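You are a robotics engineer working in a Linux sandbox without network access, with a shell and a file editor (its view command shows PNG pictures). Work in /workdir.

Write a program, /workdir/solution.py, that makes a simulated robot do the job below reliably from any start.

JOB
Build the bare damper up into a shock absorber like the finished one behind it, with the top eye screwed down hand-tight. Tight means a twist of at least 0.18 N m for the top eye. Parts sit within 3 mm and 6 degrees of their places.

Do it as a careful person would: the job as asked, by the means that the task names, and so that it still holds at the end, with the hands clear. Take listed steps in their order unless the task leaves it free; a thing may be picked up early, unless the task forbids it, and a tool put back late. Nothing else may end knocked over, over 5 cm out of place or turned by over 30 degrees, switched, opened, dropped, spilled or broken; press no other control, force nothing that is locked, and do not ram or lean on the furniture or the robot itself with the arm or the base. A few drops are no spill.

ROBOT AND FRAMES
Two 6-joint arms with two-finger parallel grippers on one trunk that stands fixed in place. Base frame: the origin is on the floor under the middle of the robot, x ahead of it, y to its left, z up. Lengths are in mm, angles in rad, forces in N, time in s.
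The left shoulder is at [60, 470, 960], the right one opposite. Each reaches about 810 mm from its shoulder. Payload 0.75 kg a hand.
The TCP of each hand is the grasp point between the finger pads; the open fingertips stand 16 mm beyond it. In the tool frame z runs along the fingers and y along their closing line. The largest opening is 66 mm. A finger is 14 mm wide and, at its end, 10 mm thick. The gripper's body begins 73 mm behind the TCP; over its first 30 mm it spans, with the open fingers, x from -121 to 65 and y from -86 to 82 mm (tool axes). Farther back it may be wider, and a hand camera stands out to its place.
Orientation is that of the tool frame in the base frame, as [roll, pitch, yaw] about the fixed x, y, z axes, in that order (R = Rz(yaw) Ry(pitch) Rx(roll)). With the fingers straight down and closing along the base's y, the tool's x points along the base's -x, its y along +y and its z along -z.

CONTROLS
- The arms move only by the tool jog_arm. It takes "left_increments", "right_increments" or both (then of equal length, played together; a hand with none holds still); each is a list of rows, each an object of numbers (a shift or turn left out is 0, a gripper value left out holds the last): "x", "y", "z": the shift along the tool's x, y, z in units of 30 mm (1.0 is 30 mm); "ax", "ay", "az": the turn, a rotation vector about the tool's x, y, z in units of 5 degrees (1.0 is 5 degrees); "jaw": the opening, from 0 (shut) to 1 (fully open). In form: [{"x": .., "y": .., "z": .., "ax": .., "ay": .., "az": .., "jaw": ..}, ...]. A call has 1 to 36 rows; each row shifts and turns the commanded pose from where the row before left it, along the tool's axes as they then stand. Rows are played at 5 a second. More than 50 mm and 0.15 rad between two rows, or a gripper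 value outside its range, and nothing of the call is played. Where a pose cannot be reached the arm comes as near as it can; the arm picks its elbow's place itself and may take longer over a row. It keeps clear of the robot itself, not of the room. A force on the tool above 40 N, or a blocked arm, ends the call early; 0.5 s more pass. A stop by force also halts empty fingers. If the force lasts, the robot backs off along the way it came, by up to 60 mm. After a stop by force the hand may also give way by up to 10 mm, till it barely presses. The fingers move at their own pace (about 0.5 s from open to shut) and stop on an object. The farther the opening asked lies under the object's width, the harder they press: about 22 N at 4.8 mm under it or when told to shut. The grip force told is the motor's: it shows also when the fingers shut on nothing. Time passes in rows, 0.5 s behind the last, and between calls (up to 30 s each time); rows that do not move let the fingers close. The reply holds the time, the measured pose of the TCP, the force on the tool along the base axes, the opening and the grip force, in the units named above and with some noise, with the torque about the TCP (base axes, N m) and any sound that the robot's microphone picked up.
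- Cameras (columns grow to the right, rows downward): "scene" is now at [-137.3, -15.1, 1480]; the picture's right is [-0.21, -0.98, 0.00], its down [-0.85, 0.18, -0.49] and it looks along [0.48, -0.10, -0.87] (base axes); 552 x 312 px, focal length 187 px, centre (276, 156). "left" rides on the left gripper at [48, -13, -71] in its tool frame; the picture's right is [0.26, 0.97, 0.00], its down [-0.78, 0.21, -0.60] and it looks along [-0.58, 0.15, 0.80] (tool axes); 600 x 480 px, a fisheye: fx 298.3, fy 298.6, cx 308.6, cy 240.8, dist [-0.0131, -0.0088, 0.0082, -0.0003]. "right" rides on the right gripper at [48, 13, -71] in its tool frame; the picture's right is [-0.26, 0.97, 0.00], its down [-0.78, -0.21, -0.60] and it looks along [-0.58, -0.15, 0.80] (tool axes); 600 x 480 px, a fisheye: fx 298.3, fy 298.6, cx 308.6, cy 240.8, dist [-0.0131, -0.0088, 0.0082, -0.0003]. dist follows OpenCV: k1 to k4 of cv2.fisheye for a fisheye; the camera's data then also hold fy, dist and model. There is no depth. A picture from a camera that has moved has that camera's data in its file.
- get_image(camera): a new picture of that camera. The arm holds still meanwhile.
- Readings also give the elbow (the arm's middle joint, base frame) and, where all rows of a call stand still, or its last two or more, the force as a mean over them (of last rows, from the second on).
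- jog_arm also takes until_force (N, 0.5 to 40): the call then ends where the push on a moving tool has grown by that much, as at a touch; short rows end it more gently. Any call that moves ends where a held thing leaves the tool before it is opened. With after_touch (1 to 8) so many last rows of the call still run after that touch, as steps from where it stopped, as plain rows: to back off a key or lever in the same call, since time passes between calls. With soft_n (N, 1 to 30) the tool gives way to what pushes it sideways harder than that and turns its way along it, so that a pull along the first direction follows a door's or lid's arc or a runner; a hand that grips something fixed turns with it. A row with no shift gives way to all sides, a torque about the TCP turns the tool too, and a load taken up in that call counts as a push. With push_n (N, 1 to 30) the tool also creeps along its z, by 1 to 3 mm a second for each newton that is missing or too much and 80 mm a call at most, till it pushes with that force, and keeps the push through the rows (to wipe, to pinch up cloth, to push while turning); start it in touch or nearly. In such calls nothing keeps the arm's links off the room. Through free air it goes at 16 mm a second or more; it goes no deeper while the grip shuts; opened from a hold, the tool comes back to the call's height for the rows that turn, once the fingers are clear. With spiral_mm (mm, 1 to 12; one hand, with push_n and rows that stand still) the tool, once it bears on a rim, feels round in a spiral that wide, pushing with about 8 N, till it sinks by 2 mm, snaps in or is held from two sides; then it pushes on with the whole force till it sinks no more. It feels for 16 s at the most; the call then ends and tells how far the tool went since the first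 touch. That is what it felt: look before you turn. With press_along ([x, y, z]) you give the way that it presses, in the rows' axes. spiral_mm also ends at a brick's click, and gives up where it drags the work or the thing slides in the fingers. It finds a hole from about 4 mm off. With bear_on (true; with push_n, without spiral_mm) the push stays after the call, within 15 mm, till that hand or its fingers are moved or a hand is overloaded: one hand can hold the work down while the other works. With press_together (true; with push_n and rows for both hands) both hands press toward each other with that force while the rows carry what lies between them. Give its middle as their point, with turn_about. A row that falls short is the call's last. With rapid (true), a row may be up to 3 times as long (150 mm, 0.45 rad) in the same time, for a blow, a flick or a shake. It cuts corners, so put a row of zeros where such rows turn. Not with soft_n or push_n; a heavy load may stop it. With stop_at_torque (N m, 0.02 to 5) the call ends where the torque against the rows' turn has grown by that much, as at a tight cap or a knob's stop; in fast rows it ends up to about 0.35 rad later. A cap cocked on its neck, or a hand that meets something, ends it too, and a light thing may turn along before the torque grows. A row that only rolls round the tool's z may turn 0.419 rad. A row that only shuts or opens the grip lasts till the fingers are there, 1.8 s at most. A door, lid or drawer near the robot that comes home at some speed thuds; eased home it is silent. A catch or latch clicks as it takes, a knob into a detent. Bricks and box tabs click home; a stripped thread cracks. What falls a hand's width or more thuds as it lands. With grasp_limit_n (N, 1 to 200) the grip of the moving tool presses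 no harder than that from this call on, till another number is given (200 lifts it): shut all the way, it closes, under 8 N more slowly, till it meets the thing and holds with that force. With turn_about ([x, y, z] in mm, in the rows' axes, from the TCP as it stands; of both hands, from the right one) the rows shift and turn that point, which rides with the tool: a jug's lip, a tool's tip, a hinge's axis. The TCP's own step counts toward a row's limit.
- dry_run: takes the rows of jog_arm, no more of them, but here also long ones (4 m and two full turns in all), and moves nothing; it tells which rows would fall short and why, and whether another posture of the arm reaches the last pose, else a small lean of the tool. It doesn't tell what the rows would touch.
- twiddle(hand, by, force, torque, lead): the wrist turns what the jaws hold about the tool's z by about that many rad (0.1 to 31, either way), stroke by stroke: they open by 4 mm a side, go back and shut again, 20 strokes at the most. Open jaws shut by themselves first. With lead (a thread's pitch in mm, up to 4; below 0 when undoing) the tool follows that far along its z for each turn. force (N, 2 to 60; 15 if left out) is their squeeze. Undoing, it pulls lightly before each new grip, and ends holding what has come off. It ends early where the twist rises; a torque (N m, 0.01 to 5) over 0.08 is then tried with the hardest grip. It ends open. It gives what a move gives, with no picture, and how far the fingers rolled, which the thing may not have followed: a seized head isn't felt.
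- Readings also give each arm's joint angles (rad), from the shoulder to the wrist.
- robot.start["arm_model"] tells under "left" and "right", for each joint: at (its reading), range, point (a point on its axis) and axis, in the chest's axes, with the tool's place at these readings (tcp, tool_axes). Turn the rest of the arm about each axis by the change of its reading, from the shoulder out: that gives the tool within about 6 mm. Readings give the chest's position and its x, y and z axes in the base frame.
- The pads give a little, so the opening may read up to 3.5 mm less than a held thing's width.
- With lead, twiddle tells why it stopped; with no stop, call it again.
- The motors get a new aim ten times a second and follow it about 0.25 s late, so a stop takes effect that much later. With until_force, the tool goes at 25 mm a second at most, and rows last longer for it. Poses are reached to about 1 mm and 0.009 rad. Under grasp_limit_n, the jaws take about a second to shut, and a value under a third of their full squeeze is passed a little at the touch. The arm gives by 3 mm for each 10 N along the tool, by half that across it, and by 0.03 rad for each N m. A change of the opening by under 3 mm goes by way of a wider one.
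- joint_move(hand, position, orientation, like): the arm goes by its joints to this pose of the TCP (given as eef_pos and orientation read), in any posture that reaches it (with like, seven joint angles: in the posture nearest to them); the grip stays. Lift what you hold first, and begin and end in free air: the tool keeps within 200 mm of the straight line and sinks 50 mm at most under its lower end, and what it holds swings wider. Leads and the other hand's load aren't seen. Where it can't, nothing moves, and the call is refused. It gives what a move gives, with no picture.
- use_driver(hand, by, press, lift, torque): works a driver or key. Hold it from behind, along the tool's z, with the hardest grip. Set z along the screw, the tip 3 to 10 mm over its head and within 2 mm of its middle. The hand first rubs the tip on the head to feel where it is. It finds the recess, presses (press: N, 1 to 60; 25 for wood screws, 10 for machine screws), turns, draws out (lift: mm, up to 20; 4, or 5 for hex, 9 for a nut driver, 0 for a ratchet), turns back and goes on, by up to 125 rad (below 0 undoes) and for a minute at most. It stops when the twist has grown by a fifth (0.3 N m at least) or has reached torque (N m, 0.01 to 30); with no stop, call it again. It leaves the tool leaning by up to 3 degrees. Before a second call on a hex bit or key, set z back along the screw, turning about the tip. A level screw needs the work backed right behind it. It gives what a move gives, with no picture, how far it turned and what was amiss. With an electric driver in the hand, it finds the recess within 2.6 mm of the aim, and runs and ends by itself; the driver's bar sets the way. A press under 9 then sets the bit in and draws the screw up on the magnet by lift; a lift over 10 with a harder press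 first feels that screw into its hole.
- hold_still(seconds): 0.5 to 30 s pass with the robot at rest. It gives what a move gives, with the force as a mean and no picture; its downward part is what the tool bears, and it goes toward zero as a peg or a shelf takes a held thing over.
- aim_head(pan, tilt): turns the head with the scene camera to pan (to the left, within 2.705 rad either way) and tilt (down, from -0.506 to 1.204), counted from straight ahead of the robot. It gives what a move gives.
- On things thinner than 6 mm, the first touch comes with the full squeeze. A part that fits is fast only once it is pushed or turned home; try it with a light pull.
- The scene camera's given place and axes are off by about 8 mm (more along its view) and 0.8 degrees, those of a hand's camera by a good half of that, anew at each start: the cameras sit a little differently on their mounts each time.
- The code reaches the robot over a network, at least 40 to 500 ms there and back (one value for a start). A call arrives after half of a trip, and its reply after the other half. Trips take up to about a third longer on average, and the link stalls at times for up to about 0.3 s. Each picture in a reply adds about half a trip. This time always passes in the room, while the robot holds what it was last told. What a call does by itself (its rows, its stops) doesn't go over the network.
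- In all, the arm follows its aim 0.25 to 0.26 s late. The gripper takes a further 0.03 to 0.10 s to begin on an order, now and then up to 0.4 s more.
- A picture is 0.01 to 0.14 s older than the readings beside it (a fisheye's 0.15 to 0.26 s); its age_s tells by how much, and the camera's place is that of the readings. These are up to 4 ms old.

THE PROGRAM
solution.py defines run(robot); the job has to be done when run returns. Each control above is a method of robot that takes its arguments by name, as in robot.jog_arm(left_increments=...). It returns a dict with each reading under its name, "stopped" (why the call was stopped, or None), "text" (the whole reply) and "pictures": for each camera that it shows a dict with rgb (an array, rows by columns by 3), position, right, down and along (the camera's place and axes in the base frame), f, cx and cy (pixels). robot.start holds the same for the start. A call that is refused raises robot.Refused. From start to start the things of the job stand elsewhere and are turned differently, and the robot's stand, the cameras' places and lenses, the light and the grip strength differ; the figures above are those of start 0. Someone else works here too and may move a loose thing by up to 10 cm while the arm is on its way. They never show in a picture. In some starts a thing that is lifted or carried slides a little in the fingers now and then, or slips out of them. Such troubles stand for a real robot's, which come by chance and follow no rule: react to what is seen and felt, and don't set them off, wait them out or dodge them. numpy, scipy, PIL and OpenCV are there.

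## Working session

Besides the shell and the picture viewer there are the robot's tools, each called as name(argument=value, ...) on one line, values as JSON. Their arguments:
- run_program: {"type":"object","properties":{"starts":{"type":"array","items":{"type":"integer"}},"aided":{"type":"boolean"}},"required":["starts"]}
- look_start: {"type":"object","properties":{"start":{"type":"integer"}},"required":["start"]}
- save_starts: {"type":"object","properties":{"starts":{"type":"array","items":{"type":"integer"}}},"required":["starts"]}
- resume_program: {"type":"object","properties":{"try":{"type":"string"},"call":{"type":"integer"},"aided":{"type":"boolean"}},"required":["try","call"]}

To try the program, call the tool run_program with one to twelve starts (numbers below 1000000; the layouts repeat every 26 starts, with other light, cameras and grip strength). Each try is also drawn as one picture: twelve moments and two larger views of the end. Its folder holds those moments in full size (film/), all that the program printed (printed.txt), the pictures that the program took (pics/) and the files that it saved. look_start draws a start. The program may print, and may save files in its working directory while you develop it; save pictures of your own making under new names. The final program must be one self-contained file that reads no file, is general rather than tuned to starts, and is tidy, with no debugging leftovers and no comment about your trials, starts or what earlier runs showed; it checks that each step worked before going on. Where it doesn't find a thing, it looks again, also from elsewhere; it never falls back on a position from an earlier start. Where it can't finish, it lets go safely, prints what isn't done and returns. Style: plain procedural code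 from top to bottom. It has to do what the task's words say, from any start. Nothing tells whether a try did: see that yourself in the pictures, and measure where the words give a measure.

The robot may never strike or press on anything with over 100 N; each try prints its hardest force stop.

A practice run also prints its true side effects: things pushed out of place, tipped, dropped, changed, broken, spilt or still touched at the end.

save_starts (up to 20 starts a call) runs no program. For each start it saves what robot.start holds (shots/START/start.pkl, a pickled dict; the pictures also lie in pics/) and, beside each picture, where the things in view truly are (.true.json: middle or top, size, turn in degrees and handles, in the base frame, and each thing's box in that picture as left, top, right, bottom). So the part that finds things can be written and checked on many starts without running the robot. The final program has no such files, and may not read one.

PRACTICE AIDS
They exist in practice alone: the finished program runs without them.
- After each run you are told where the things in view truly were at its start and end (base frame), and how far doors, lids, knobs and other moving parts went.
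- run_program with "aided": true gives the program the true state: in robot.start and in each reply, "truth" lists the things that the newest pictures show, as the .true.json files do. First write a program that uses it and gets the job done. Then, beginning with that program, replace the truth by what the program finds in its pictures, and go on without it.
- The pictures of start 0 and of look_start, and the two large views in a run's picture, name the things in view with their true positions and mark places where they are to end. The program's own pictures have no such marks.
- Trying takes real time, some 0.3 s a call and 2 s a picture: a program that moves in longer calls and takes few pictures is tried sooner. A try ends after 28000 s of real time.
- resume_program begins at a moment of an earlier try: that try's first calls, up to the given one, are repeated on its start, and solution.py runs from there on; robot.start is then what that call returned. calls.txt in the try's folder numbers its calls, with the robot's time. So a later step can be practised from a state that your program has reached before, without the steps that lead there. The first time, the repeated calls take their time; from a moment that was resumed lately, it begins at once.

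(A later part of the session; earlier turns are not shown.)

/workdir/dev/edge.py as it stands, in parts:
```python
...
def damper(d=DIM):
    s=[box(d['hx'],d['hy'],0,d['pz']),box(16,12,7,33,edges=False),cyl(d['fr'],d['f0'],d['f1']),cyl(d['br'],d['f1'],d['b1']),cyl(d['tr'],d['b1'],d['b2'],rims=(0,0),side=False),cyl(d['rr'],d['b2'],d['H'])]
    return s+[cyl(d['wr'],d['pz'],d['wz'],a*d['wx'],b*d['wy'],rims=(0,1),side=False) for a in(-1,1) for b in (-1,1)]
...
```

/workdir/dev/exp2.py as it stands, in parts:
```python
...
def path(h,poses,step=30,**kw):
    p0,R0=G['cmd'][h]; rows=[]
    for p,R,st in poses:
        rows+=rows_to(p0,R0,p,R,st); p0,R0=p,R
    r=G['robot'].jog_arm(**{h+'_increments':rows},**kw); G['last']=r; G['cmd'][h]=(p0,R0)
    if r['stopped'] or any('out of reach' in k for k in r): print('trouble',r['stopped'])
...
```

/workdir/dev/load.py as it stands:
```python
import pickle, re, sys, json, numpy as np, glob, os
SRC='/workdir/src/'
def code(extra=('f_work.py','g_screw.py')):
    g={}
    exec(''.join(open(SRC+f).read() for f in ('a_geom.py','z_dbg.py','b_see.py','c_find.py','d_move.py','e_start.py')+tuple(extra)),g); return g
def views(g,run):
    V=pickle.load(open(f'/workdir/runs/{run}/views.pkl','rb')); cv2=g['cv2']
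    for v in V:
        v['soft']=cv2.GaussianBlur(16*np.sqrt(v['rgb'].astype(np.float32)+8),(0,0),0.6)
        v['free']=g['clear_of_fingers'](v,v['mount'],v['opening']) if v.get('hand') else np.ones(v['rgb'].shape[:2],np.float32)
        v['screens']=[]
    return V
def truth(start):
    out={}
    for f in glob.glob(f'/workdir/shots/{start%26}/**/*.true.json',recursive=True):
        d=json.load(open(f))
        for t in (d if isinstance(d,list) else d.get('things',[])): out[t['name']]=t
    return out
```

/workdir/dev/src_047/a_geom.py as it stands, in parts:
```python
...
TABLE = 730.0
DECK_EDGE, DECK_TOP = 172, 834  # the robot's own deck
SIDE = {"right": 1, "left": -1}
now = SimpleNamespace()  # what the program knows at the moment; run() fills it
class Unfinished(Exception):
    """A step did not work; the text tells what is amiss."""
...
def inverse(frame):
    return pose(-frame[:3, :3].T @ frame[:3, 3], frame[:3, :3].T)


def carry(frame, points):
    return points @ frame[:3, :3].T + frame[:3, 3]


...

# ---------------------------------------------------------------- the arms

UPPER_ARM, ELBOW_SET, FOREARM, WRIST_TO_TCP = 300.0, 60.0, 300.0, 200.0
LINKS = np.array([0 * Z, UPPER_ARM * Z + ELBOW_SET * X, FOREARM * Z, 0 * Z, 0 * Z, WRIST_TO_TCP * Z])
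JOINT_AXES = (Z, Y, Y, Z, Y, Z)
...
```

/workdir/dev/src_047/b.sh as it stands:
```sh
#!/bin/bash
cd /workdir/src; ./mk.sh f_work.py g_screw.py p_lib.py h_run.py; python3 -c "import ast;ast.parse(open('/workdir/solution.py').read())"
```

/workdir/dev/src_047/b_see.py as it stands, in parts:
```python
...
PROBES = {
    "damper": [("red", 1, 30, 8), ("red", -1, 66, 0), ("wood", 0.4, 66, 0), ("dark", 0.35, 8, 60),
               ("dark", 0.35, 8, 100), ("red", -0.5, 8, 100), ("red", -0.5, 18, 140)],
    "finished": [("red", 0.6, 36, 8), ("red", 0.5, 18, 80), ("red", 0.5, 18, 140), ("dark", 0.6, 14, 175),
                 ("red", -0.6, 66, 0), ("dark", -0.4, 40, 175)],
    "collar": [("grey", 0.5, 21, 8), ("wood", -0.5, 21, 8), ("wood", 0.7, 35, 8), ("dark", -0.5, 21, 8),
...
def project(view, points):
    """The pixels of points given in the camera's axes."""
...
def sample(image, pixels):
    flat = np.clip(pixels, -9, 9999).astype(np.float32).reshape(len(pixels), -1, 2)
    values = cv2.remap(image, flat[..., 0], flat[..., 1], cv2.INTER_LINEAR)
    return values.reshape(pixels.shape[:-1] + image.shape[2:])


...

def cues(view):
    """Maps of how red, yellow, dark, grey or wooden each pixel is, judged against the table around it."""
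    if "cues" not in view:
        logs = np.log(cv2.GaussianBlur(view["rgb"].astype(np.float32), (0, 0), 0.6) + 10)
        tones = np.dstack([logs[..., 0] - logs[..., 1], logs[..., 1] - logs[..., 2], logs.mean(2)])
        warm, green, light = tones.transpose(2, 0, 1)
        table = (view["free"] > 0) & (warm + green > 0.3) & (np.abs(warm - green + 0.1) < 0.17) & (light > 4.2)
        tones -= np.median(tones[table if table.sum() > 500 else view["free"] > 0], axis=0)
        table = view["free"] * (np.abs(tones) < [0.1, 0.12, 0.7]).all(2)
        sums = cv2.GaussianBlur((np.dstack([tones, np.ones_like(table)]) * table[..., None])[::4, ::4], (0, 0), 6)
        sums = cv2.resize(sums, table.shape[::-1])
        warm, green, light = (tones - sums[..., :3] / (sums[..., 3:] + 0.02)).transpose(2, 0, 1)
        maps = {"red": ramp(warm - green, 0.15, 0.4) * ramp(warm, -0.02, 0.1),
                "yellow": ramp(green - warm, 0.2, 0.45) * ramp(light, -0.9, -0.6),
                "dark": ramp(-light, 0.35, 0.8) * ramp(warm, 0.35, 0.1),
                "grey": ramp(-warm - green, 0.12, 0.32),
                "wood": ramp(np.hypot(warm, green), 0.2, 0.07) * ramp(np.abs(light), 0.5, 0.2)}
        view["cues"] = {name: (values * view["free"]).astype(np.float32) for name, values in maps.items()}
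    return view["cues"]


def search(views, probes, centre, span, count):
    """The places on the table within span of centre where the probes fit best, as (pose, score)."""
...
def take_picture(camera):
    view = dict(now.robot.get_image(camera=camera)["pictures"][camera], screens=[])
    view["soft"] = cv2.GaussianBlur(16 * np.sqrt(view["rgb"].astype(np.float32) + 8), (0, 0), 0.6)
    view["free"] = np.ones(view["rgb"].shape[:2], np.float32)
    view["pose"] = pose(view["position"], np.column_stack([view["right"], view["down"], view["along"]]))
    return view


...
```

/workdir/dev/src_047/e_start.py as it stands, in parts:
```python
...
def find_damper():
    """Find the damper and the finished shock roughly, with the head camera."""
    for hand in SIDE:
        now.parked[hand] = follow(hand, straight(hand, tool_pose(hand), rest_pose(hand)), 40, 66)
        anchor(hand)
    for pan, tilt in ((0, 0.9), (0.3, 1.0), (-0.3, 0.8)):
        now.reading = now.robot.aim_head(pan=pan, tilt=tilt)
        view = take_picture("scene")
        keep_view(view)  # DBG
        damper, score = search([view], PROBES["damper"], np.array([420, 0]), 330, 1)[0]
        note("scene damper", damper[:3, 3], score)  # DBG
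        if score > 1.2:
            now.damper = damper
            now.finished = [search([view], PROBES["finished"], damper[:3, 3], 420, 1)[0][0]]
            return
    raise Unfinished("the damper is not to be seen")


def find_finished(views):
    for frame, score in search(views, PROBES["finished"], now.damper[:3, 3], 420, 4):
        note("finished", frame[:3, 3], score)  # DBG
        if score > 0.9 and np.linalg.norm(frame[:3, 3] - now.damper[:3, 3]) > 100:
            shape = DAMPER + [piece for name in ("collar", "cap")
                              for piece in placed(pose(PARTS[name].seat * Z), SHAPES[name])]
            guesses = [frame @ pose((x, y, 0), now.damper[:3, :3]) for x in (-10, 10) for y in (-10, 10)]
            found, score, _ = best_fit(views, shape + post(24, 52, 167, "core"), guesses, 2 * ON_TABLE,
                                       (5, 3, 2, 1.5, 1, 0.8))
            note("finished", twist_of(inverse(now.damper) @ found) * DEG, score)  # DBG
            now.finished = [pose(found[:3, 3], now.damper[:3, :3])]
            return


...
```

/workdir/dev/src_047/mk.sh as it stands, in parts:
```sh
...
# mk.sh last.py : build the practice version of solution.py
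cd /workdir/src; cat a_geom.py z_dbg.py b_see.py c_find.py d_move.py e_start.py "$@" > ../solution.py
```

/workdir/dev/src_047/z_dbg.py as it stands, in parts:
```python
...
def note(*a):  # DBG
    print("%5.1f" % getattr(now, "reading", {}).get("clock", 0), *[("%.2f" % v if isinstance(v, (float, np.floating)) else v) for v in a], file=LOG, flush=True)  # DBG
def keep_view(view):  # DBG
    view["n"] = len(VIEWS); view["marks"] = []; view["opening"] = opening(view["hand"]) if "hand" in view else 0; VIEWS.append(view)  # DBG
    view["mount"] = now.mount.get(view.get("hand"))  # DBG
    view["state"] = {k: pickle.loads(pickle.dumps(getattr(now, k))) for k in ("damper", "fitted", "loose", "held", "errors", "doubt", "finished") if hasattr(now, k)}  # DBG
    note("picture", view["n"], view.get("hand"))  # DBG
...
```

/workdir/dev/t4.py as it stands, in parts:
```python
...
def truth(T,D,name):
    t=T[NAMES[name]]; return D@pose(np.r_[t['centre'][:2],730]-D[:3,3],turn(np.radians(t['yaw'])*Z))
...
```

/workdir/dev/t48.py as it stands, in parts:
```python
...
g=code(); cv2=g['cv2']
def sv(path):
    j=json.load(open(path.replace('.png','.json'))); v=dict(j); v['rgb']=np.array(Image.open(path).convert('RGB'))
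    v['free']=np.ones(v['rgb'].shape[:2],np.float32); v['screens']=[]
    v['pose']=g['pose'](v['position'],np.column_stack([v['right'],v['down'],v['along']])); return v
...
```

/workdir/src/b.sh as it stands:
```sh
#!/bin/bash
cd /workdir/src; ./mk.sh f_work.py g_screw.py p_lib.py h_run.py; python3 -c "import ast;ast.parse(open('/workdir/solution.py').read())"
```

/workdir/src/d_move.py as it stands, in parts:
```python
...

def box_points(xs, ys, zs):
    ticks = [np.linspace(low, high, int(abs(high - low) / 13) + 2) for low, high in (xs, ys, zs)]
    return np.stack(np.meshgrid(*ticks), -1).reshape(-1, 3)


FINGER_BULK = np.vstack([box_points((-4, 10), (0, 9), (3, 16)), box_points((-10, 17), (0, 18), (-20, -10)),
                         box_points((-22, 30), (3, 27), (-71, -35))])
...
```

```bash
cd /workdir; grep -n "DAM" dev/t10.py | head -3; cat > dev/t49.py <<'E'
import sys; sys.path.insert(0,'/workdir/dev')
from t48 import *
rows=[]
for s in list(range(26))+list(range(1000,1100)):
    T=[t for t in json.load(open(f'/workdir/shots/{s}/pics/000_scene.true.json'))['things']]
    parts=np.array([t['centre'] for t in truth(s).values() if any(k in t['name'] for k in ('collar','bump','shock spring','cap','top eye'))])
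    lo,hi=parts.min(0),parts.max(0)
    P=np.array([[x,y,730] for x in np.linspace(lo[0],hi[0],25) for y in np.linspace(lo[1],hi[1],25)],float)
    out=[s]
    for cam in ('scene','left','right'):
        v=sv(f'/workdir/shots/{s}/pics/000_{cam}.png')
        if cam!='scene': v['free']=g['clear_of_fingers'](v,g['drawn_mount'](cam),66)
        logs=np.log(cv2.GaussianBlur(v['rgb'].astype(np.float32),(0,0),0.6)+10)
        tones=np.dstack([logs[...,0]-logs[...,1],logs[...,1]-logs[...,2],logs.mean(2)]); warm,green,light=tones.transpose(2,0,1)
        table=(v['free']>0)&(warm+green>0.3)&(np.abs(warm-green+0.1)<0.17)&(light>4.2)
        px=g['project'](v,g['carry'](g['inverse'](v['pose']),P))
        seen=g['sample'](tones,px)[g['sample'](v['free'],px)>.98]; seen=seen[seen[:,2]>4.2] if (seen[:,2]>4.2).sum()>20 else seen
        out+= [*(np.median(seen,0) if len(seen)>20 else [np.nan]*3),*np.median(tones[table],0)]
    rows.append(out)
R=np.array(rows); np.save('/workdir/dev/tones.npy',R)
for k,cam in enumerate(('scene','left','right')):
    t,o=R[:,1+6*k:4+6*k],R[:,4+6*k:7+6*k]
    print(cam,'warm+green',np.nanpercentile(t[:,0]+t[:,1],[0,5,50,95,100]),'warm-green',np.nanpercentile(t[:,0]-t[:,1],[0,5,50,95,100]),'light',np.nanpercentile(t[:,2],[0,5,50,95,100]))
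    d=np.abs(t-o)[:,:2].sum(1); print('  off by >0.1:',[(int(s),round(x,2)) for s,x in zip(R[:,0],d) if x>0.1])
    print('  lowest sat',R[np.argsort(t[:,0]+t[:,1])[:5],0],'highest',R[np.argsort(-(t[:,0]+t[:,1]))[:5],0],'darkest',R[np.argsort(t[:,2])[:5],0],'brightest',R[np.argsort(-t[:,2])[:5],0])
E
python3 dev/t49.py
```

```text
3:DAM={0:(380,95),1:(380,-50),2:(330,50),3:(330,-150),4:(380,-100),5:(330,50),6:(430,-50),7:(330,-100),8:(330,-50),9:(380,-150),10:(380,0),11:(380,100),12:(430,-150),13:(430,50),14:(330,-50),15:(330,-100),16:(330,-200),17:(330,-100),18:(330,50),19:(380,100),20:(330,-100),21:(430,-100),22:(330,-150),23:(330,-150),24:(380,-100),25:(380,-100)}
6:    now.damper=pose([*DAM[st],730],turn((np.pi/4 if st==0 else 0)*Z)); now.finished=[now.damper@pose((234,-154,0))]
scene warm+green [0.33 0.42 0.51 0.61 0.65] warm-green [-0.14 -0.12 -0.09 -0.05 -0.02] light [4.53 4.61 4.78 4.98 5.19]
  off by >0.1: [(6, np.float64(0.18)), (14, np.float64(0.18)), (16, np.float64(0.12)), (1005, np.float64(0.2)), (1013, np.float64(0.19)), (1017, np.float64(0.17)), (1023, np.float64(0.22)), (1042, np.float64(0.14)), (1043, np.float64(0.28)), (1060, np.float64(0.2)), (1063, np.float64(0.14)), (1067, np.float64(0.11)), (1071, np.float64(0.12)), (1087, np.float64(0.13)), (1092, np.float64(0.27)), (1095, np.float64(0.15))]
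  lowest sat [1072. 1061.    7.    0. 1024.] highest [1017. 1043. 1060. 1067. 1005.] darkest [1002. 1098. 1011. 1065. 1062.] brightest [   5. 1092. 1094. 1052. 1021.]
left warm+green [0.37 0.41 0.48 0.58 0.61] warm-green [-0.14 -0.12 -0.08 -0.04 -0.02] light [4.61 4.73 4.92 5.09 5.17]
  off by >0.1: [(6, np.float64(0.16)), (1005, np.float64(0.19)), (1023, np.float64(0.23)), (1026, np.float64(0.19)), (1060, np.float64(0.14)), (1063, np.float64(0.18)), (1064, np.float64(0.25)), (1078, np.float64(0.17)), (1081, np.float64(0.11)), (1096, np.float64(0.17))]
  lowest sat [1028.   23. 1059. 1039.   12.] highest [1067. 1005. 1064. 1002. 1060.] darkest [  16. 1002. 1038. 1025. 1006.] brightest [1096. 1049. 1023. 1078.    1.]
right warm+green [0.32 0.39 0.49 0.59 0.64] warm-green [-0.14 -0.13 -0.09 -0.04  0.  ] light [4.55 4.66 4.89 5.08 5.32]
  off by >0.1: []
  lowest sat [  19. 1044.    7.   25. 1021.] highest [1063. 1005. 1067. 1074. 1095.] darkest [1035. 1011. 1038. 1002. 1016.] brightest [1021. 1029. 1027. 1063. 1047.]
```

```bash
cd /workdir/src; python3 - <<'E'
p='b_see.py'; t=open(p).read()
old=t[t.index('def cues(view):'):t.index('        table = view["free"] * (np.abs(tones)')]
new='''def table_tone(view, tones):
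    """The table's usual tone. The wall may be of a like colour, so only the work area counts, and its warmer part."""
    middle = WORK_MIDDLE if now.damper is None else now.damper[:3, 3]
    spots = middle + box_points((-130, 260), (-260, 200), (0, 0))
    pixels = project(view, carry(inverse(view["pose"]), spots))
    seen = sample(tones, pixels)[sample(view["free"], pixels) > 0.98]
    warm, green, light = seen.T
    wooden = (warm + green > 0.2) & (np.abs(warm - green + 0.1) < 0.17) & (light > 4.2)
    if wooden.sum() < 40:
        return np.median(tones[view["free"] > 0], axis=0)
    return np.median(seen[wooden & (warm + green > np.quantile((warm + green)[wooden], 0.7) - 0.15)], axis=0)


def cues(view):
    """Maps of how red, yellow, dark, grey or wooden each pixel is, judged against the table around it."""
    if "cues" not in view:
        logs = np.log(cv2.GaussianBlur(view["rgb"].astype(np.float32), (0, 0), 0.6) + 10)
        tones = np.dstack([logs[..., 0] - logs[..., 1], logs[..., 1] - logs[..., 2], logs.mean(2)])
        tones -= table_tone(view, tones)
'''
t=t.replace(old,new); open(p,'w').write(t)
p='d_move.py'; t=open(p).read()
bp=t[t.index('def box_points'):t.index('FINGER_BULK =')]
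t=t.replace(bp,''); open(p,'w').write(t)
p='a_geom.py'; t=open(p).read()
t=t.replace('''

# ---------------------------------------------------------------- the arms
''','\n\n'+bp+'''# ---------------------------------------------------------------- the arms
''')
t=t.replace('''DECK_EDGE, DECK_TOP =''','''WORK_MIDDLE = np.array([420, 0, TABLE])  # the middle of what both arms reach
DECK_EDGE, DECK_TOP =''')
open(p,'w').write(t)
p='e_start.py'; t=open(p).read()
t=t.replace('np.array([420, 0]), 330','WORK_MIDDLE, 330'); open(p,'w').write(t)
E
head -8 d_move.py; sed -n 78,95p a_geom.py; cd ..; cat > dev/t50.py <<'E'
import sys; sys.path.insert(0,'/workdir/dev')
from t48 import *
DAM={0:(380,95),1:(380,-50),2:(330,50),3:(330,-150),4:(380,-100),5:(330,50),6:(430,-50),7:(330,-100),8:(330,-50),9:(380,-150),10:(380,0),11:(380,100),12:(430,-150),13:(430,50),14:(330,-50),15:(330,-100),16:(330,-200),17:(330,-100),18:(330,50),19:(380,100),20:(330,-100),21:(430,-100),22:(330,-150),23:(330,-150),24:(380,-100),25:(380,-100)}
R=np.load('/workdir/dev/tones.npy'); now=g['now']
if __name__=='__main__':
  D=[]
  for r in R:
    s=int(r[0]); d=[]
    for k,cam in enumerate(('scene','left','right')):
        now.damper=None if cam=='scene' else g['pose']([*DAM[s%26],730])
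        v=sv(f'/workdir/shots/{s}/pics/000_{cam}.png')
        if cam!='scene': v['free']=g['clear_of_fingers'](v,g['drawn_mount'](cam),66)
        logs=np.log(cv2.GaussianBlur(v['rgb'].astype(np.float32),(0,0),0.6)+10)
        tones=np.dstack([logs[...,0]-logs[...,1],logs[...,1]-logs[...,2],logs.mean(2)])
        d.append(g['table_tone'](v,tones)-r[1+6*k:4+6*k])
    D.append(d)
  D=np.array(D)
  for k,cam in enumerate(('scene','left','right')):
    e=np.abs(D[:,k,:2]).sum(1); print(cam,np.nanpercentile(e,[50,90,99,100]),np.nanpercentile(np.abs(D[:,k,2]),[50,90,100]),[(int(s),x.round(2)) for s,x,y in zip(R[:,0],D[:,k],e) if y>0.07])
  for f in sorted(glob.glob('/workdir/runs/04[78]_*/pics/0[01]*_scene.png')):
    n=int(os.path.basename(f)[:3])
    if n==0 or n>13: continue
    now.damper=None; v=sv(f); s=int(f.split('start')[1].split('/')[0])
    h=g['search']([v],g['PROBES']['damper'],g['WORK_MIDDLE'],330,2)
    print(s,n,(h[0][0][:2,3]-DAM[s%26]).round(),round(float(h[0][1]),2),round(float(h[1][1]),2))
E
python3 dev/t50.py
```

```text
# ---------------------------------------------------------------- keeping the hand clear

FINGER_BULK = np.vstack([box_points((-4, 10), (0, 9), (3, 16)), box_points((-10, 17), (0, 18), (-20, -10)),
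                         box_points((-22, 30), (3, 27), (-71, -35))])
HAND_BULK = np.vstack([box_points((-14, 22), (-77, 77), (-84, -71)), box_points((-28, 28), (-77, 77), (-96, -85)),
                       box_points((-37, -24), (-15, 15), (-90, -82)), box_points((-106, -24), (-24, 24), (-135, -91)),
                       box_points((-117, -107), (-24, 24), (-120, -104)),
                       box_points((-37, 22), (-37, 37), (-220, -103))])

def bearing(vector):
    return np.arctan2(vector[1], vector[0])


def wrapped(angle):
    return (angle + np.pi) % (2 * np.pi) - np.pi


def unit(vectors):
    return vectors / np.maximum(np.linalg.norm(vectors, axis=-1, keepdims=True), 1e-9)


def box_points(xs, ys, zs):
    ticks = [np.linspace(low, high, int(abs(high - low) / 13) + 2) for low, high in (xs, ys, zs)]
    return np.stack(np.meshgrid(*ticks), -1).reshape(-1, 3)


scene [0.02 0.03 0.04 0.05] [0.04 0.06 0.08] []
left [0.02 0.03 0.05 0.05] [0.03 0.06 0.12] []
right [0.02 0.03 0.04 0.05] [0.05 0.09 0.13] []
145 7 [12. -2.] 1.66 1.19
146 7 [ 6. 17.] 1.71 1.21
147 9 [ 3. 19.] 1.71 1.12
148 9 [-3. -5.] 1.6 1.41
149 9 [10.  8.] 1.76 1.1
150 9 [3. 7.] 1.66 1.17
151 9 [14. 13.] 1.78 1.19
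153 7 [ 6. -3.] 1.69 1.23
154 7 [-2.  7.] 1.75 1.04
154 9 [-2.  7.] 1.76 1.15
154 11 [-2.  7.] 1.72 1.05
155 8 [-14.  10.] 1.32 1.11
155 10 [-20.  13.] 1.4 1.09
156 9 [-14.   7.] 1.42 0.9
157 9 [10. -4.] 1.7 1.2
158 9 [ 6. 10.] 1.73 1.32
159 9 [ 3. 12.] 1.73 1.13
159 11 [ 0. 12.] 1.74 1.16
159 13 [3. 9.] 1.66 1.1
161 9 [-3.  7.] 1.6 1.41
162 8 [-16. -10.] 1.74 1.18
```

```bash
cd /workdir; cat > dev/t51.py <<'E'
import sys; sys.path.insert(0,'/workdir/dev')
from t50 import *
ims=[]
for f in ['048_start155/pics/008','048_start155/pics/010','048_start156/pics/009','047_start148/pics/009']:
    now.damper=None; v=sv(f'/workdir/runs/{f}_scene.png'); s=int(f.split('start')[1].split('/')[0])
    h=g['search']([v],g['PROBES']['damper'],g['WORK_MIDDLE'],330,8)
    print(f,[((a[:2,3]-DAM[s%26]).round().tolist(),round(float(b),2)) for a,b in h])
    c=g['project'](v,g['carry'](g['inverse'](v['pose']),np.array([[*DAM[s%26],790.]])))[0].astype(int)
    cu=g['cues'](v); cm=(np.dstack([cu['red'],cu['wood'],cu['dark']])*255).astype(np.uint8)
    ims.append(np.vstack([cv2.resize(x[c[1]-45:c[1]+45,c[0]-45:c[0]+45],None,fx=4,fy=4,interpolation=cv2.INTER_NEAREST) for x in (v['rgb'],cm)]))
Image.fromarray(np.hstack(ims)).save('/workdir/dev/m.png')
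E
python3 dev/t51.py
```

```text
048_start155/pics/008 [([-14.0, 10.0], 1.32), ([253.0, 94.0], 1.11), ([-44.0, 16.0], 1.03), ([214.0, 94.0], 0.87), ([16.0, 4.0], 0.78), ([241.0, -146.0], 0.76), ([-38.0, -14.0], 0.66), ([277.0, 76.0], 0.63)]
048_start155/pics/010 [([-20.0, 13.0], 1.4), ([256.0, 91.0], 1.09), ([-50.0, 16.0], 0.95), ([7.0, -2.0], 0.91), ([211.0, 91.0], 0.87), ([244.0, -146.0], 0.79), ([-38.0, -14.0], 0.69), ([-20.0, 43.0], 0.63)]
048_start156/pics/009 [([-14.0, 7.0], 1.42), ([-44.0, 1.0], 0.9), ([-14.0, 85.0], 0.9), ([-137.0, -131.0], 0.79), ([-110.0, -158.0], 0.79), ([-74.0, -194.0], 0.79), ([-2.0, -263.0], 0.79), ([79.0, -341.0], 0.79)]
047_start148/pics/009 [([-3.0, -5.0], 1.6), ([369.0, -176.0], 1.41), ([-33.0, -8.0], 1.07), ([213.0, 13.0], 1.06), ([324.0, -164.0], 0.92), ([180.0, 16.0], 0.84), ([27.0, 4.0], 0.76), ([342.0, -191.0], 0.75)]
```

View /workdir/dev/m.png

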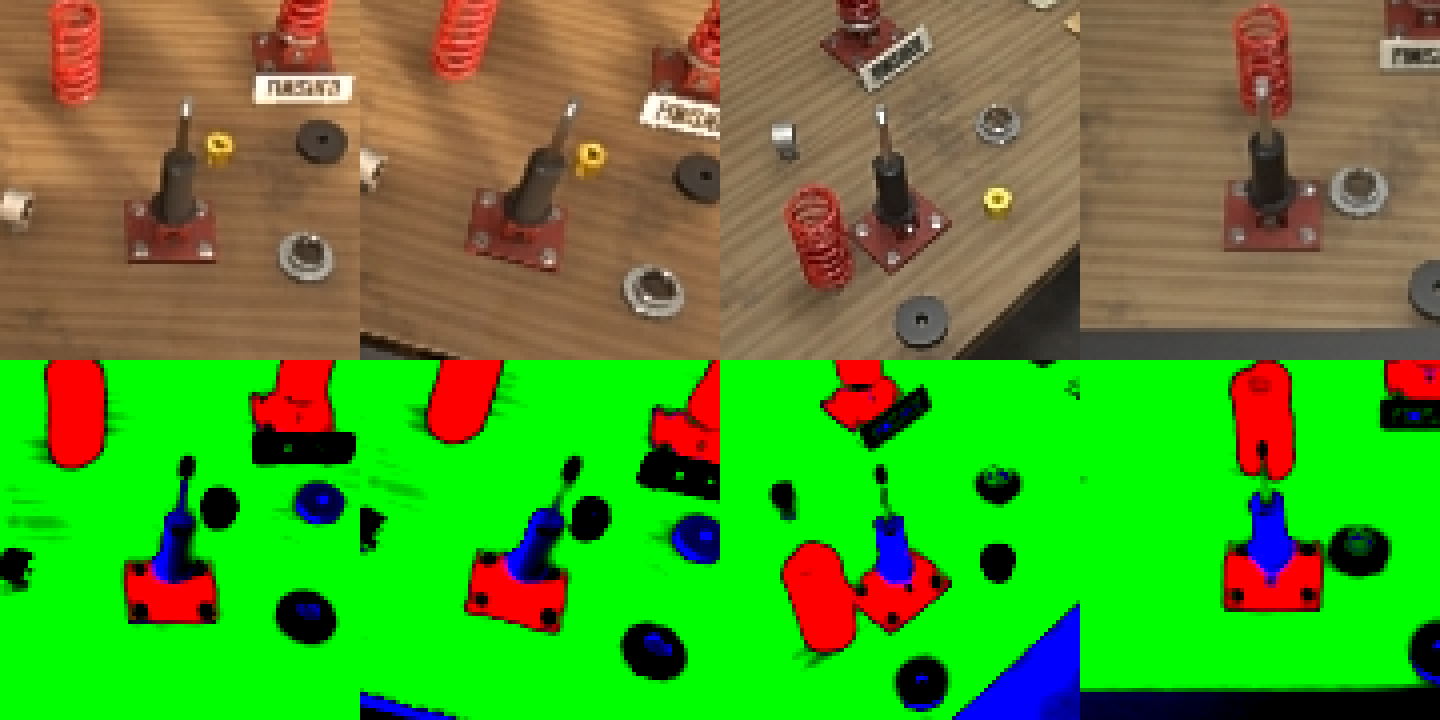

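```bash
cd /workdir/src; python3 - <<'E'
p='e_start.py'; t=open(p).read()
old=t[t.index('    for pan, tilt in ((0, 0.9)'):t.index('def find_finished')]
new='''    best_score = 0.9
    for pan, tilt in ((0, 0.9), (0.3, 1.0), (-0.3, 0.8), (0, 0.8)):
        now.reading = now.robot.aim_head(pan=pan, tilt=tilt)
        view = take_picture("scene")
        keep_view(view)  # DBG
        damper, score = search([view], PROBES["damper"], WORK_MIDDLE, 280, 1)[0]
        note("scene damper", damper[:3, 3], score)  # DBG
        if score > best_score:
            now.damper, best_score = damper, score
            now.finished = [search([view], PROBES["finished"], damper[:3, 3], 420, 1)[0][0]]
        if score > 1.2:
            return
    if now.damper is None:
        raise Unfinished("the damper is not to be seen")


'''
t=t.replace(old,new).replace('"""Find the damper and the finished shock roughly, with the head camera."""','"""Find the damper and the finished shock roughly, with the head camera; the hand cameras confirm them later."""')
open(p,'w').write(t)
p='a_geom.py'; t=open(p).read()
t=t.replace('np.array([420, 0, TABLE])  # the middle of what both arms reach','np.array([340, 0, TABLE])  # the middle of what the arms reach')
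open(p,'w').write(t)
E
cd ..; sed -i "s/g\['WORK_MIDDLE'\],330,2)/g['WORK_MIDDLE'],280,2)/" dev/t50.py; cat >> dev/t50.py <<'E'
    now.damper=h[0][0]; f2=g['search']([v],g['PROBES']['finished'],now.damper[:3,3],420,2); print('      finished',[((a[:2,3]-DAM[s%26]).round().tolist(),round(float(b),2)) for a,b in f2])
E
python3 dev/t50.py | paste - - | cut -c1-200; cd src; ./b.sh
```

```text
scene [0.01 0.02 0.03 0.03] [0.04 0.06 0.09] []	left [0.02 0.03 0.05 0.05] [0.03 0.06 0.12] []
right [0.02 0.03 0.04 0.05] [0.05 0.09 0.13] []	145 7 [13. -2.] 1.66 1.22
      finished [([253.0, -155.0], 1.56), ([223.0, -149.0], 1.14)]	146 7 [ 7. 17.] 1.71 1.24
      finished [([232.0, -127.0], 1.4), ([259.0, -142.0], 1.13)]	147 9 [ 4. 19.] 1.71 1.15
      finished [([241.0, -128.0], 1.59), ([211.0, -122.0], 1.22)]	148 9 [-2. -5.] 1.59 1.1
      finished [([229.0, -152.0], 1.64), ([259.0, -158.0], 1.31)]	149 9 [8. 8.] 1.76 1.09
      finished [([236.0, -139.0], 1.61), ([266.0, -139.0], 1.34)]	150 9 [1. 7.] 1.66 1.11
      finished [([238.0, -149.0], 1.51), ([208.0, -143.0], 1.2)]	151 9 [15. 13.] 1.78 1.2
      finished [([261.0, -137.0], 1.54), ([231.0, -131.0], 1.27)]	153 7 [4. 0.] 1.69 1.17
      finished [([250.0, -159.0], 1.55), ([220.0, -150.0], 1.12)]	154 7 [-4. 10.] 1.75 1.04
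      finished [([230.0, -143.0], 1.5), ([260.0, -152.0], 1.14)]	154 9 [-4.  7.] 1.77 1.08
      finished [([230.0, -146.0], 1.43), ([260.0, -155.0], 1.11)]	154 11 [-1.  7.] 1.72 1.07
      finished [([236.0, -143.0], 1.43), ([206.0, -137.0], 1.08)]	155 8 [-16.  10.] 1.32 0.99
      finished [([218.0, -140.0], 1.27), ([188.0, -131.0], 1.1)]	155 10 [-22.  13.] 1.4 0.96
      finished [([218.0, -140.0], 1.25), ([185.0, -131.0], 1.07)]	156 9 [-16.   7.] 1.42 0.9
      finished [([248.0, 67.0], 1.47), ([218.0, 61.0], 1.1)]	157 9 [ 8. -4.] 1.7 1.13
      finished [([251.0, -160.0], 1.44), ([221.0, -154.0], 1.25)]	158 9 [ 7. 10.] 1.73 1.2
      finished [([235.0, -134.0], 1.56), ([265.0, -137.0], 1.21)]	159 9 [ 4. 12.] 1.72 1.17
      finished [([229.0, -135.0], 1.42), ([256.0, -150.0], 1.17)]	159 11 [-2. 15.] 1.73 1.09
      finished [([223.0, -132.0], 1.47), ([250.0, -147.0], 1.17)]	159 13 [4. 6.] 1.67 1.14
      finished [([232.0, -141.0], 1.42), ([259.0, -156.0], 1.09)]	161 9 [-2.  7.] 1.6 1.08
      finished [([223.0, -140.0], 1.51), ([253.0, -143.0], 1.16)]	162 8 [-15. -10.] 1.74 1.14
      finished [([219.0, -160.0], 1.46), ([189.0, -154.0], 1.21)]	
```

run_program(starts=[154,159,1005,1023,1064,1092,1072,1044], aided=true)

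```text
start 154: the program ran to its end; ended at 546 s after 187 calls; force stops 0; side effects: none; picture: runs/054_start154/film.png
truly, at the start (base frame, mm): spring collar middle [481.0, -101.0, 739.0], turned -158.0 degrees; yellow bump stop middle [293.0, -144.0, 741.0], turned 113.0 degrees; red shock spring middle [306.0, -208.0, 787.0], turned -86.0 degrees; black spring cap middle [371.0, -320.0, 739.0], turned 88.0 degrees; top eye middle [358.0, 29.0, 754.0], turned -116.0 degrees; silver gear shaft middle [420.0, -465.0, 777.0], turned 90.0 degrees; small red-sealed bearing middle [335.0, -465.0, 742.0], turned 90.0 degrees; brown gear shaft middle [420.0, -529.0, 777.0], turned 90.0 degrees
truly, at the end (base frame, mm): spring collar middle [380.0, -100.0, 783.0], turned -109.0 degrees; yellow bump stop middle [380.0, -100.0, 856.0], turned -144.0 degrees; red shock spring middle [381.0, -100.0, 839.0], turned -54.0 degrees; black spring cap middle [380.0, -100.0, 900.0], turned 113.0 degrees; top eye middle [380.0, -100.0, 933.0], turned -162.0 degrees; silver gear shaft middle [420.0, -465.0, 777.0], turned 90.0 degrees; brown gear shaft middle [420.0, -529.0, 777.0], turned 90.0 degrees; small red-sealed bearing middle [335.0, -465.0, 742.0], turned 90.0 degrees; large red-sealed bearing middle [335.0, -529.0, 744.0], turned 90.0 degrees; shaft block middle [375.0, -497.0, 742.0], turned -90.0 degrees; medium brown gear middle [545.0, -485.0, 740.0], turned -120.0 degrees; small silver gear middle [545.0, -570.0, 740.0], turned 70.0 degrees
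The top eye stands a twist of 0.48 N m.
The shock absorber is built and its top eye is tight.

start 159: the program ran to its end; ended at 549 s after 177 calls; force stops 0; side effects: none; picture: runs/054_start159/film.png
truly, at the start (base frame, mm): spring collar middle [477.0, -39.0, 739.0], turned 61.0 degrees; yellow bump stop middle [478.0, -204.0, 741.0], turned 121.0 degrees; red shock spring middle [433.0, -123.0, 787.0], turned -105.0 degrees; black spring cap middle [249.0, -245.0, 739.0], turned 164.0 degrees; top eye middle [345.0, 47.0, 754.0], turned -55.0 degrees
truly, at the end (base frame, mm): spring collar middle [330.0, -150.0, 783.0], turned 72.0 degrees; yellow bump stop middle [330.0, -150.0, 856.0], turned -93.0 degrees; red shock spring middle [331.0, -150.0, 839.0], turned -94.0 degrees; black spring cap middle [331.0, -150.0, 900.0], turned -122.0 degrees; top eye middle [330.0, -150.0, 933.0], turned -72.0 degrees; silver gear shaft middle [370.0, -515.0, 777.0], turned 90.0 degrees; brown gear shaft middle [370.0, -579.0, 777.0], turned 90.0 degrees; small red-sealed bearing middle [285.0, -515.0, 742.0], turned 90.0 degrees; shaft block middle [325.0, -547.0, 742.0], turned -90.0 degrees; large red-sealed bearing middle [285.0, -579.0, 744.0], turned 90.0 degrees; medium brown gear middle [495.0, -535.0, 740.0], turned -120.0 degrees; small silver gear middle [495.0, -620.0, 740.0], turned 70.0 degrees
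The top eye stands a twist of 0.46 N m.
The shock absorber is built and its top eye is tight.

start 1005: the program ran to its end; ended at 555 s after 187 calls; force stops 0; side effects: none; picture: runs/054_start1005/film.png
truly, at the start (base frame, mm): spring collar middle [255.0, -108.0, 739.0], turned 40.0 degrees; yellow bump stop middle [298.0, 35.0, 741.0], turned 72.0 degrees; red shock spring middle [415.0, -10.0, 787.0], turned -86.0 degrees; black spring cap middle [348.0, -210.0, 739.0], turned 152.0 degrees; top eye middle [451.0, -129.0, 754.0], turned 145.0 degrees; silver gear shaft middle [370.0, -465.0, 777.0], turned 90.0 degrees; small red-sealed bearing middle [285.0, -465.0, 742.0], turned 90.0 degrees; brown gear shaft middle [370.0, -529.0, 777.0], turned 90.0 degrees; shaft block middle [325.0, -497.0, 742.0], turned -90.0 degrees
truly, at the end (base frame, mm): spring collar middle [330.0, -100.0, 783.0], turned -77.0 degrees; yellow bump stop middle [330.0, -100.0, 856.0], turned 65.0 degrees; red shock spring middle [331.0, -100.0, 839.0], turned -84.0 degrees; black spring cap middle [330.0, -100.0, 900.0], turned -107.0 degrees; top eye middle [330.0, -100.0, 933.0], turned -158.0 degrees; silver gear shaft middle [370.0, -465.0, 777.0], turned 90.0 degrees; brown gear shaft middle [370.0, -529.0, 777.0], turned 90.0 degrees; small red-sealed bearing middle [285.0, -465.0, 742.0], turned 90.0 degrees; shaft block middle [325.0, -497.0, 742.0], turned -90.0 degrees; large red-sealed bearing middle [285.0, -529.0, 744.0], turned 90.0 degrees; medium brown gear middle [495.0, -485.0, 740.0], turned -120.0 degrees; small silver gear middle [495.0, -570.0, 740.0], turned 70.0 degrees
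The top eye stands a twist of 0.47 N m.
The shock absorber is built and its top eye is tight.

start 1023: the program ran to its end; ended at 595 s after 192 calls; force stops 0; side effects: none; picture: runs/054_start1023/film.png
truly, at the start (base frame, mm): spring collar middle [379.0, -39.0, 739.0], turned 10.0 degrees; yellow bump stop middle [315.0, -272.0, 741.0], turned -69.0 degrees; red shock spring middle [462.0, -178.0, 787.0], turned 8.0 degrees; black spring cap middle [402.0, -275.0, 739.0], turned -138.0 degrees; top eye middle [573.0, -146.0, 754.0], turned -19.0 degrees
truly, at the end (base frame, mm): spring collar middle [380.0, -150.0, 783.0], turned -64.0 degrees; yellow bump stop middle [380.0, -150.0, 856.0], turned -56.0 degrees; red shock spring middle [381.0, -151.0, 839.0], turned 39.0 degrees; black spring cap middle [380.0, -150.0, 900.0], turned -116.0 degrees; top eye middle [380.0, -150.0, 933.0], turned 12.0 degrees; silver gear shaft middle [420.0, -515.0, 777.0], turned 90.0 degrees; small red-sealed bearing middle [335.0, -515.0, 742.0], turned 90.0 degrees; brown gear shaft middle [420.0, -579.0, 777.0], turned 90.0 degrees; large red-sealed bearing middle [335.0, -579.0, 744.0], turned 90.0 degrees; shaft block middle [375.0, -547.0, 742.0], turned -90.0 degrees; medium brown gear middle [545.0, -535.0, 740.0], turned -120.0 degrees
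Looking again, as the spring has left the fingers.
The top eye stands a twist of 0.44 N m.
The shock absorber is built and its top eye is tight.

start 1064: the program ran to its end; ended at 572 s after 185 calls; force stops 0; side effects: none; picture: runs/054_start1064/film.png
truly, at the start (base frame, mm): spring collar middle [481.0, -101.0, 739.0], turned -158.0 degrees; yellow bump stop middle [293.0, -144.0, 741.0], turned 113.0 degrees; red shock spring middle [306.0, -208.0, 787.0], turned -86.0 degrees; black spring cap middle [371.0, -320.0, 739.0], turned 88.0 degrees; top eye middle [358.0, 29.0, 754.0], turned -116.0 degrees; silver gear shaft middle [420.0, -465.0, 777.0], turned 90.0 degrees; small red-sealed bearing middle [335.0, -465.0, 742.0], turned 90.0 degrees; brown gear shaft middle [420.0, -529.0, 777.0], turned 90.0 degrees
truly, at the end (base frame, mm): spring collar middle [380.0, -100.0, 783.0], turned -106.0 degrees; yellow bump stop middle [380.0, -100.0, 856.0], turned -155.0 degrees; red shock spring middle [380.0, -99.0, 839.0], turned -55.0 degrees; black spring cap middle [380.0, -100.0, 900.0], turned 111.0 degrees; top eye middle [380.0, -100.0, 933.0], turned -161.0 degrees; silver gear shaft middle [420.0, -465.0, 777.0], turned 90.0 degrees; brown gear shaft middle [420.0, -529.0, 777.0], turned 90.0 degrees; small red-sealed bearing middle [335.0, -465.0, 742.0], turned 90.0 degrees; large red-sealed bearing middle [335.0, -529.0, 744.0], turned 90.0 degrees; shaft block middle [375.0, -497.0, 742.0], turned -90.0 degrees; medium brown gear middle [545.0, -485.0, 740.0], turned -120.0 degrees; small silver gear middle [545.0, -570.0, 740.0], turned 70.0 degrees
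The top eye stands a twist of 0.51 N m.
The shock absorber is built and its top eye is tight.

start 1092: the program ran to its end; ended at 675 s after 239 calls; force stops 0; side effects: none; picture: runs/054_start1092/film.png
truly, at the start (base frame, mm): spring collar middle [508.0, -10.0, 739.0], turned -177.0 degrees; yellow bump stop middle [397.0, -9.0, 741.0], turned 54.0 degrees; red shock spring middle [327.0, 158.0, 787.0], turned -143.0 degrees; black spring cap middle [264.0, 64.0, 739.0], turned -39.0 degrees; top eye middle [473.0, 217.0, 754.0], turned -169.0 degrees
truly, at the end (base frame, mm): spring collar middle [375.0, 92.0, 783.0], turned -122.0 degrees; yellow bump stop middle [375.0, 92.0, 856.0], turned 53.0 degrees; red shock spring middle [375.0, 91.0, 839.0], turned -171.0 degrees; black spring cap middle [375.0, 92.0, 900.0], turned 55.0 degrees; top eye middle [375.0, 92.0, 933.0], turned 103.0 degrees
The top eye stands a twist of 0.50 N m.
The shock absorber is built and its top eye is tight.

start 1072: the program ran to its end; ended at 721 s after 248 calls; force stops 0; side effects: none; picture: runs/054_start1072/film.png
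truly, at the start (base frame, mm): spring collar middle [383.0, 45.0, 739.0], turned 56.0 degrees; yellow bump stop middle [567.0, -71.0, 741.0], turned -123.0 degrees; red shock spring middle [469.0, 48.0, 787.0], turned -41.0 degrees; black spring cap middle [412.0, -204.0, 739.0], turned 170.0 degrees; top eye middle [347.0, -31.0, 754.0], turned -102.0 degrees; silver gear shaft middle [470.0, -415.0, 777.0], turned 90.0 degrees; small red-sealed bearing middle [385.0, -415.0, 742.0], turned 90.0 degrees
truly, at the end (base frame, mm): spring collar middle [430.0, -50.0, 783.0], turned 58.0 degrees; yellow bump stop middle [430.0, -50.0, 856.0], turned -106.0 degrees; red shock spring middle [430.0, -51.0, 839.0], turned -83.0 degrees; black spring cap middle [430.0, -50.0, 900.0], turned 112.0 degrees; top eye middle [430.0, -50.0, 933.0], turned -71.0 degrees; silver gear shaft middle [470.0, -415.0, 777.0], turned 90.0 degrees; brown gear shaft middle [470.0, -479.0, 777.0], turned 90.0 degrees; small red-sealed bearing middle [385.0, -415.0, 742.0], turned 90.0 degrees; large red-sealed bearing middle [385.0, -479.0, 744.0], turned 90.0 degrees; shaft block middle [425.0, -447.0, 742.0], turned -90.0 degrees; medium brown gear middle [595.0, -435.0, 740.0], turned -120.0 degrees; small silver gear middle [595.0, -520.0, 740.0], turned 70.0 degrees
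Looking again, as the top eye has left the fingers.
The top eye stands a twist of 0.43 N m.
The shock absorber is built and its top eye is tight.

start 1044: the program ran to its end; ended at 591 s after 210 calls; force stops 0; side effects: none; picture: runs/054_start1044/film.png
truly, at the start (base frame, mm): spring collar middle [329.0, -221.0, 739.0], turned 90.0 degrees; yellow bump stop middle [443.0, -299.0, 741.0], turned -118.0 degrees; red shock spring middle [401.0, -220.0, 787.0], turned -159.0 degrees; black spring cap middle [491.0, -160.0, 739.0], turned 4.0 degrees; top eye middle [299.0, 32.0, 754.0], turned 118.0 degrees; silver gear shaft middle [420.0, -465.0, 777.0], turned 90.0 degrees; brown gear shaft middle [420.0, -529.0, 777.0], turned 90.0 degrees; small red-sealed bearing middle [335.0, -465.0, 742.0], turned 90.0 degrees; shaft block middle [375.0, -497.0, 742.0], turned -90.0 degrees; large red-sealed bearing middle [335.0, -529.0, 744.0], turned 90.0 degrees; medium brown gear middle [545.0, -485.0, 740.0], turned -120.0 degrees; small silver gear middle [545.0, -570.0, 740.0], turned 70.0 degrees; large brown gear middle [545.0, -660.0, 740.0], turned -52.0 degrees
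truly, at the end (base frame, mm): spring collar middle [380.0, -100.0, 783.0], turned -142.0 degrees; yellow bump stop middle [380.0, -100.0, 856.0], turned 24.0 degrees; red shock spring middle [380.0, -100.0, 839.0], turned -144.0 degrees; black spring cap middle [380.0, -100.0, 900.0], turned 41.0 degrees; top eye middle [380.0, -100.0, 933.0], turned 14.0 degrees; silver gear shaft middle [420.0, -465.0, 777.0], turned 90.0 degrees; brown gear shaft middle [420.0, -529.0, 777.0], turned 90.0 degrees; small red-sealed bearing middle [335.0, -465.0, 742.0], turned 90.0 degrees; large red-sealed bearing middle [335.0, -529.0, 744.0], turned 90.0 degrees; shaft block middle [375.0, -497.0, 742.0], turned -90.0 degrees; medium brown gear middle [545.0, -485.0, 740.0], turned -120.0 degrees
The top eye stands a twist of 0.44 N m.
The shock absorber is built and its top eye is tight.
```

```bash
cd /workdir; for s in 1092 1072; do echo == $s; grep -E "===|checkpoint|scene damper|seat |gripped|HEARD| jog " runs/054_start$s/log.txt | cut -c1-130 | head -48; done; ls runs/048_start156/pics | grep png | tr '\n' ' '
```

```text
== 1092
 17.9 scene damper [364. 102. 730.] 1.42
 76.2 checkpoint collar call 24
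 95.8 === plan collar 1.99 right 32.00 25.64
120.4 === plan collar 3.30 right 40.00 35.68
136.8 gripped collar 49.90 32.60
188.0 === plan collar 3.13 right 40.00 36.00
202.7 gripped collar 49.70 32.60
242.6 seat collar [ 0.11  0.08 43.99 -0.18 -1.12  0.04] 0.59
242.6 seat collar [-0.17  0.12 44.93  1.31 -1.9   0.07] 0.59
242.6 checkpoint bump stop call 85
242.6 === plan bump stop 1.09 left 12.00 -49.23
267.3 gripped bump stop 24.80 33.30
302.2 seat bump stop [ -0.2    1.83 118.7   -0.72   0.01  -0.03] 0.79
302.2 seat bump stop [ -0.22   2.04 118.98  -1.06   0.14   1.79] 0.79
302.2 checkpoint spring call 108
302.2 === plan spring 0.48 left 0.00 -21.66
317.8 gripped spring 48.80 33.10
353.9 seat spring [ -0.44   0.64  54.88  -0.04   0.57 142.27] 0.60
353.9 seat spring [ -0.44   0.61  54.85  -0.04   0.58 141.62] 0.60
353.9 checkpoint cap call 127
353.9 === plan cap 0.84 left 12.00 -145.27
380.8 gripped cap 50.00 32.70
419.8 seat cap [  0.07   0.63 163.19  -0.68  -0.38   0.28] 0.78
419.8 seat cap [  0.08   0.69 163.22  -0.67  -0.42   0.19] 0.79
419.8 checkpoint top eye call 150
419.8 === plan top eye 0.12 left 0.00 3.38
438.5 gripped top eye 21.00 33.10
487.4 seat top eye [  0.52   2.33 187.77  -1.16  -0.21  92.09] 0.75
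487.4 seat top eye [ -0.67   2.89 188.35  -1.67   1.73  87.54] 0.73
487.4 checkpoint screw call 172
641.8   jog left {'stop_at_torque': 0.22} stopped in row 14 (left hand): the torque grew by the amount asked; the commanded pose i
659.3 seat top eye [  0.06   2.28 182.72  -0.71   0.66  58.39] 0.68
659.3 seat top eye [  0.02   2.14 182.7   -0.82   0.84  58.43] 0.68
666.3 seat top eye [ -0.6    1.86 182.21  -0.77   0.7   58.03] 0.72
666.3 seat top eye [ -0.67   1.85 182.23  -0.8    0.83  57.97] 0.71
== 1072
 18.1 scene damper [418. -54. 730.] 1.69
 76.6 checkpoint collar call 24
 76.6 === plan collar 4.08 left 22.00 -59.97
110.0 gripped collar 49.70 32.70
149.5 seat collar [ 0.66  0.23 43.32 -1.13 -0.78  0.05] 0.68
149.5 seat collar [ 0.88  0.09 43.62 -1.82 -2.05  0.05] 0.69
149.5 checkpoint bump stop call 47
149.5 === plan bump stop 2.20 right 22.00 36.55
173.2 gripped bump stop 24.70 32.90
215.3 seat bump stop [ -0.16  -0.52 116.83   0.31  -0.15  -0.05] 0.81
215.3 seat bump stop [ -0.31  -0.68 117.06   0.49  -0.23  -0.28] 0.82
215.3 checkpoint spring call 73
215.3 === plan spring 2.70 left 32.00 -26.44
239.1 gripped spring 48.60 33.20
264.9 === plan spring 2.43 left 32.00 -24.00
278.8 gripped spring 47.90 33.40
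312.2 seat spring [ -0.08  -1.19  52.23  -0.02  -0.21 -80.8 ] 0.66
312.2 seat spring [ -0.09  -1.16  52.21  -0.02  -0.19 -81.79] 0.66
312.2 checkpoint cap call 109
312.2 === plan cap 0.88 right 12.00 48.35
334.4 === plan cap 1.78 right 32.00 108.49
353.4 gripped cap 50.10 32.80
393.0 seat cap [  0.33   0.19 161.49   0.16  -0.49   0.87] 0.81
393.0 seat cap [  0.32   0.18 161.51   0.13  -0.49   0.84] 0.81
393.0 checkpoint top eye call 137
393.0 === plan top eye 2.93 right 32.00 -13.54
410.6 gripped top eye 30.00 33.30
413.4   jog right {} stopped in row 10 (right hand): the held thing left the tool; the commanded pose is now the measured one {}
421.6 === stand up top eye 2000.78 left 1.87 right 3.15
446.1 gripped top eye 29.60 33.20
464.7 === stand up top eye 4.28 right 1.47 right 3.15
485.6 gripped top eye 30.00 32.50
508.3 === plan top eye 3.90 right 40.00 -42.00
528.4 gripped top eye 29.60 32.50
574.9 seat top eye [ -0.04   0.31 184.97  -0.21   0.99 140.94] 0.63
574.9 seat top eye [ -0.1    0.16 185.02  -0.29   1.13 140.93] 0.63
574.9 checkpoint screw call 199
698.1   jog right {'stop_at_torque': 0.22} stopped in row 4 (right hand): the torque grew by the amount asked; the commanded pose 
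715.1 seat top eye [  0.28  -0.01 180.34  -0.29  -0.69 108.3 ] 0.68
715.1 seat top eye [  0.3   -0.05 180.38  -0.4   -0.85 108.32] 0.68
000_left.png 000_right.png 000_scene.png 009_scene.png 011_left.png 014_left.png 017_left.png 020_left.png 025_right.png 028_right.png 031_right.png 034_right.png 035_scene.png 038_scene.png 039_right.png 041_right.png 048_right.png 050_right.png 059_right.png 066_right.png 067_scene.png 071_scene.png 072_left.png 074_left.png 080_left.png 088_left.png 097_left.png 100_left.png 102_left.png 108_left.png 119_left.png 123_left.png 127_left.png 129_left.png 138_left.png 140_left.png 143_left.png 151_left.png 156_right.png 158_right.png 171_right.png 174_right.png 176_right.png 182_right.png 191_right.png 197_right.png 200_left.png 202_left.png 208_left.png 215_left.png 219_left.png 272_left.png 
```

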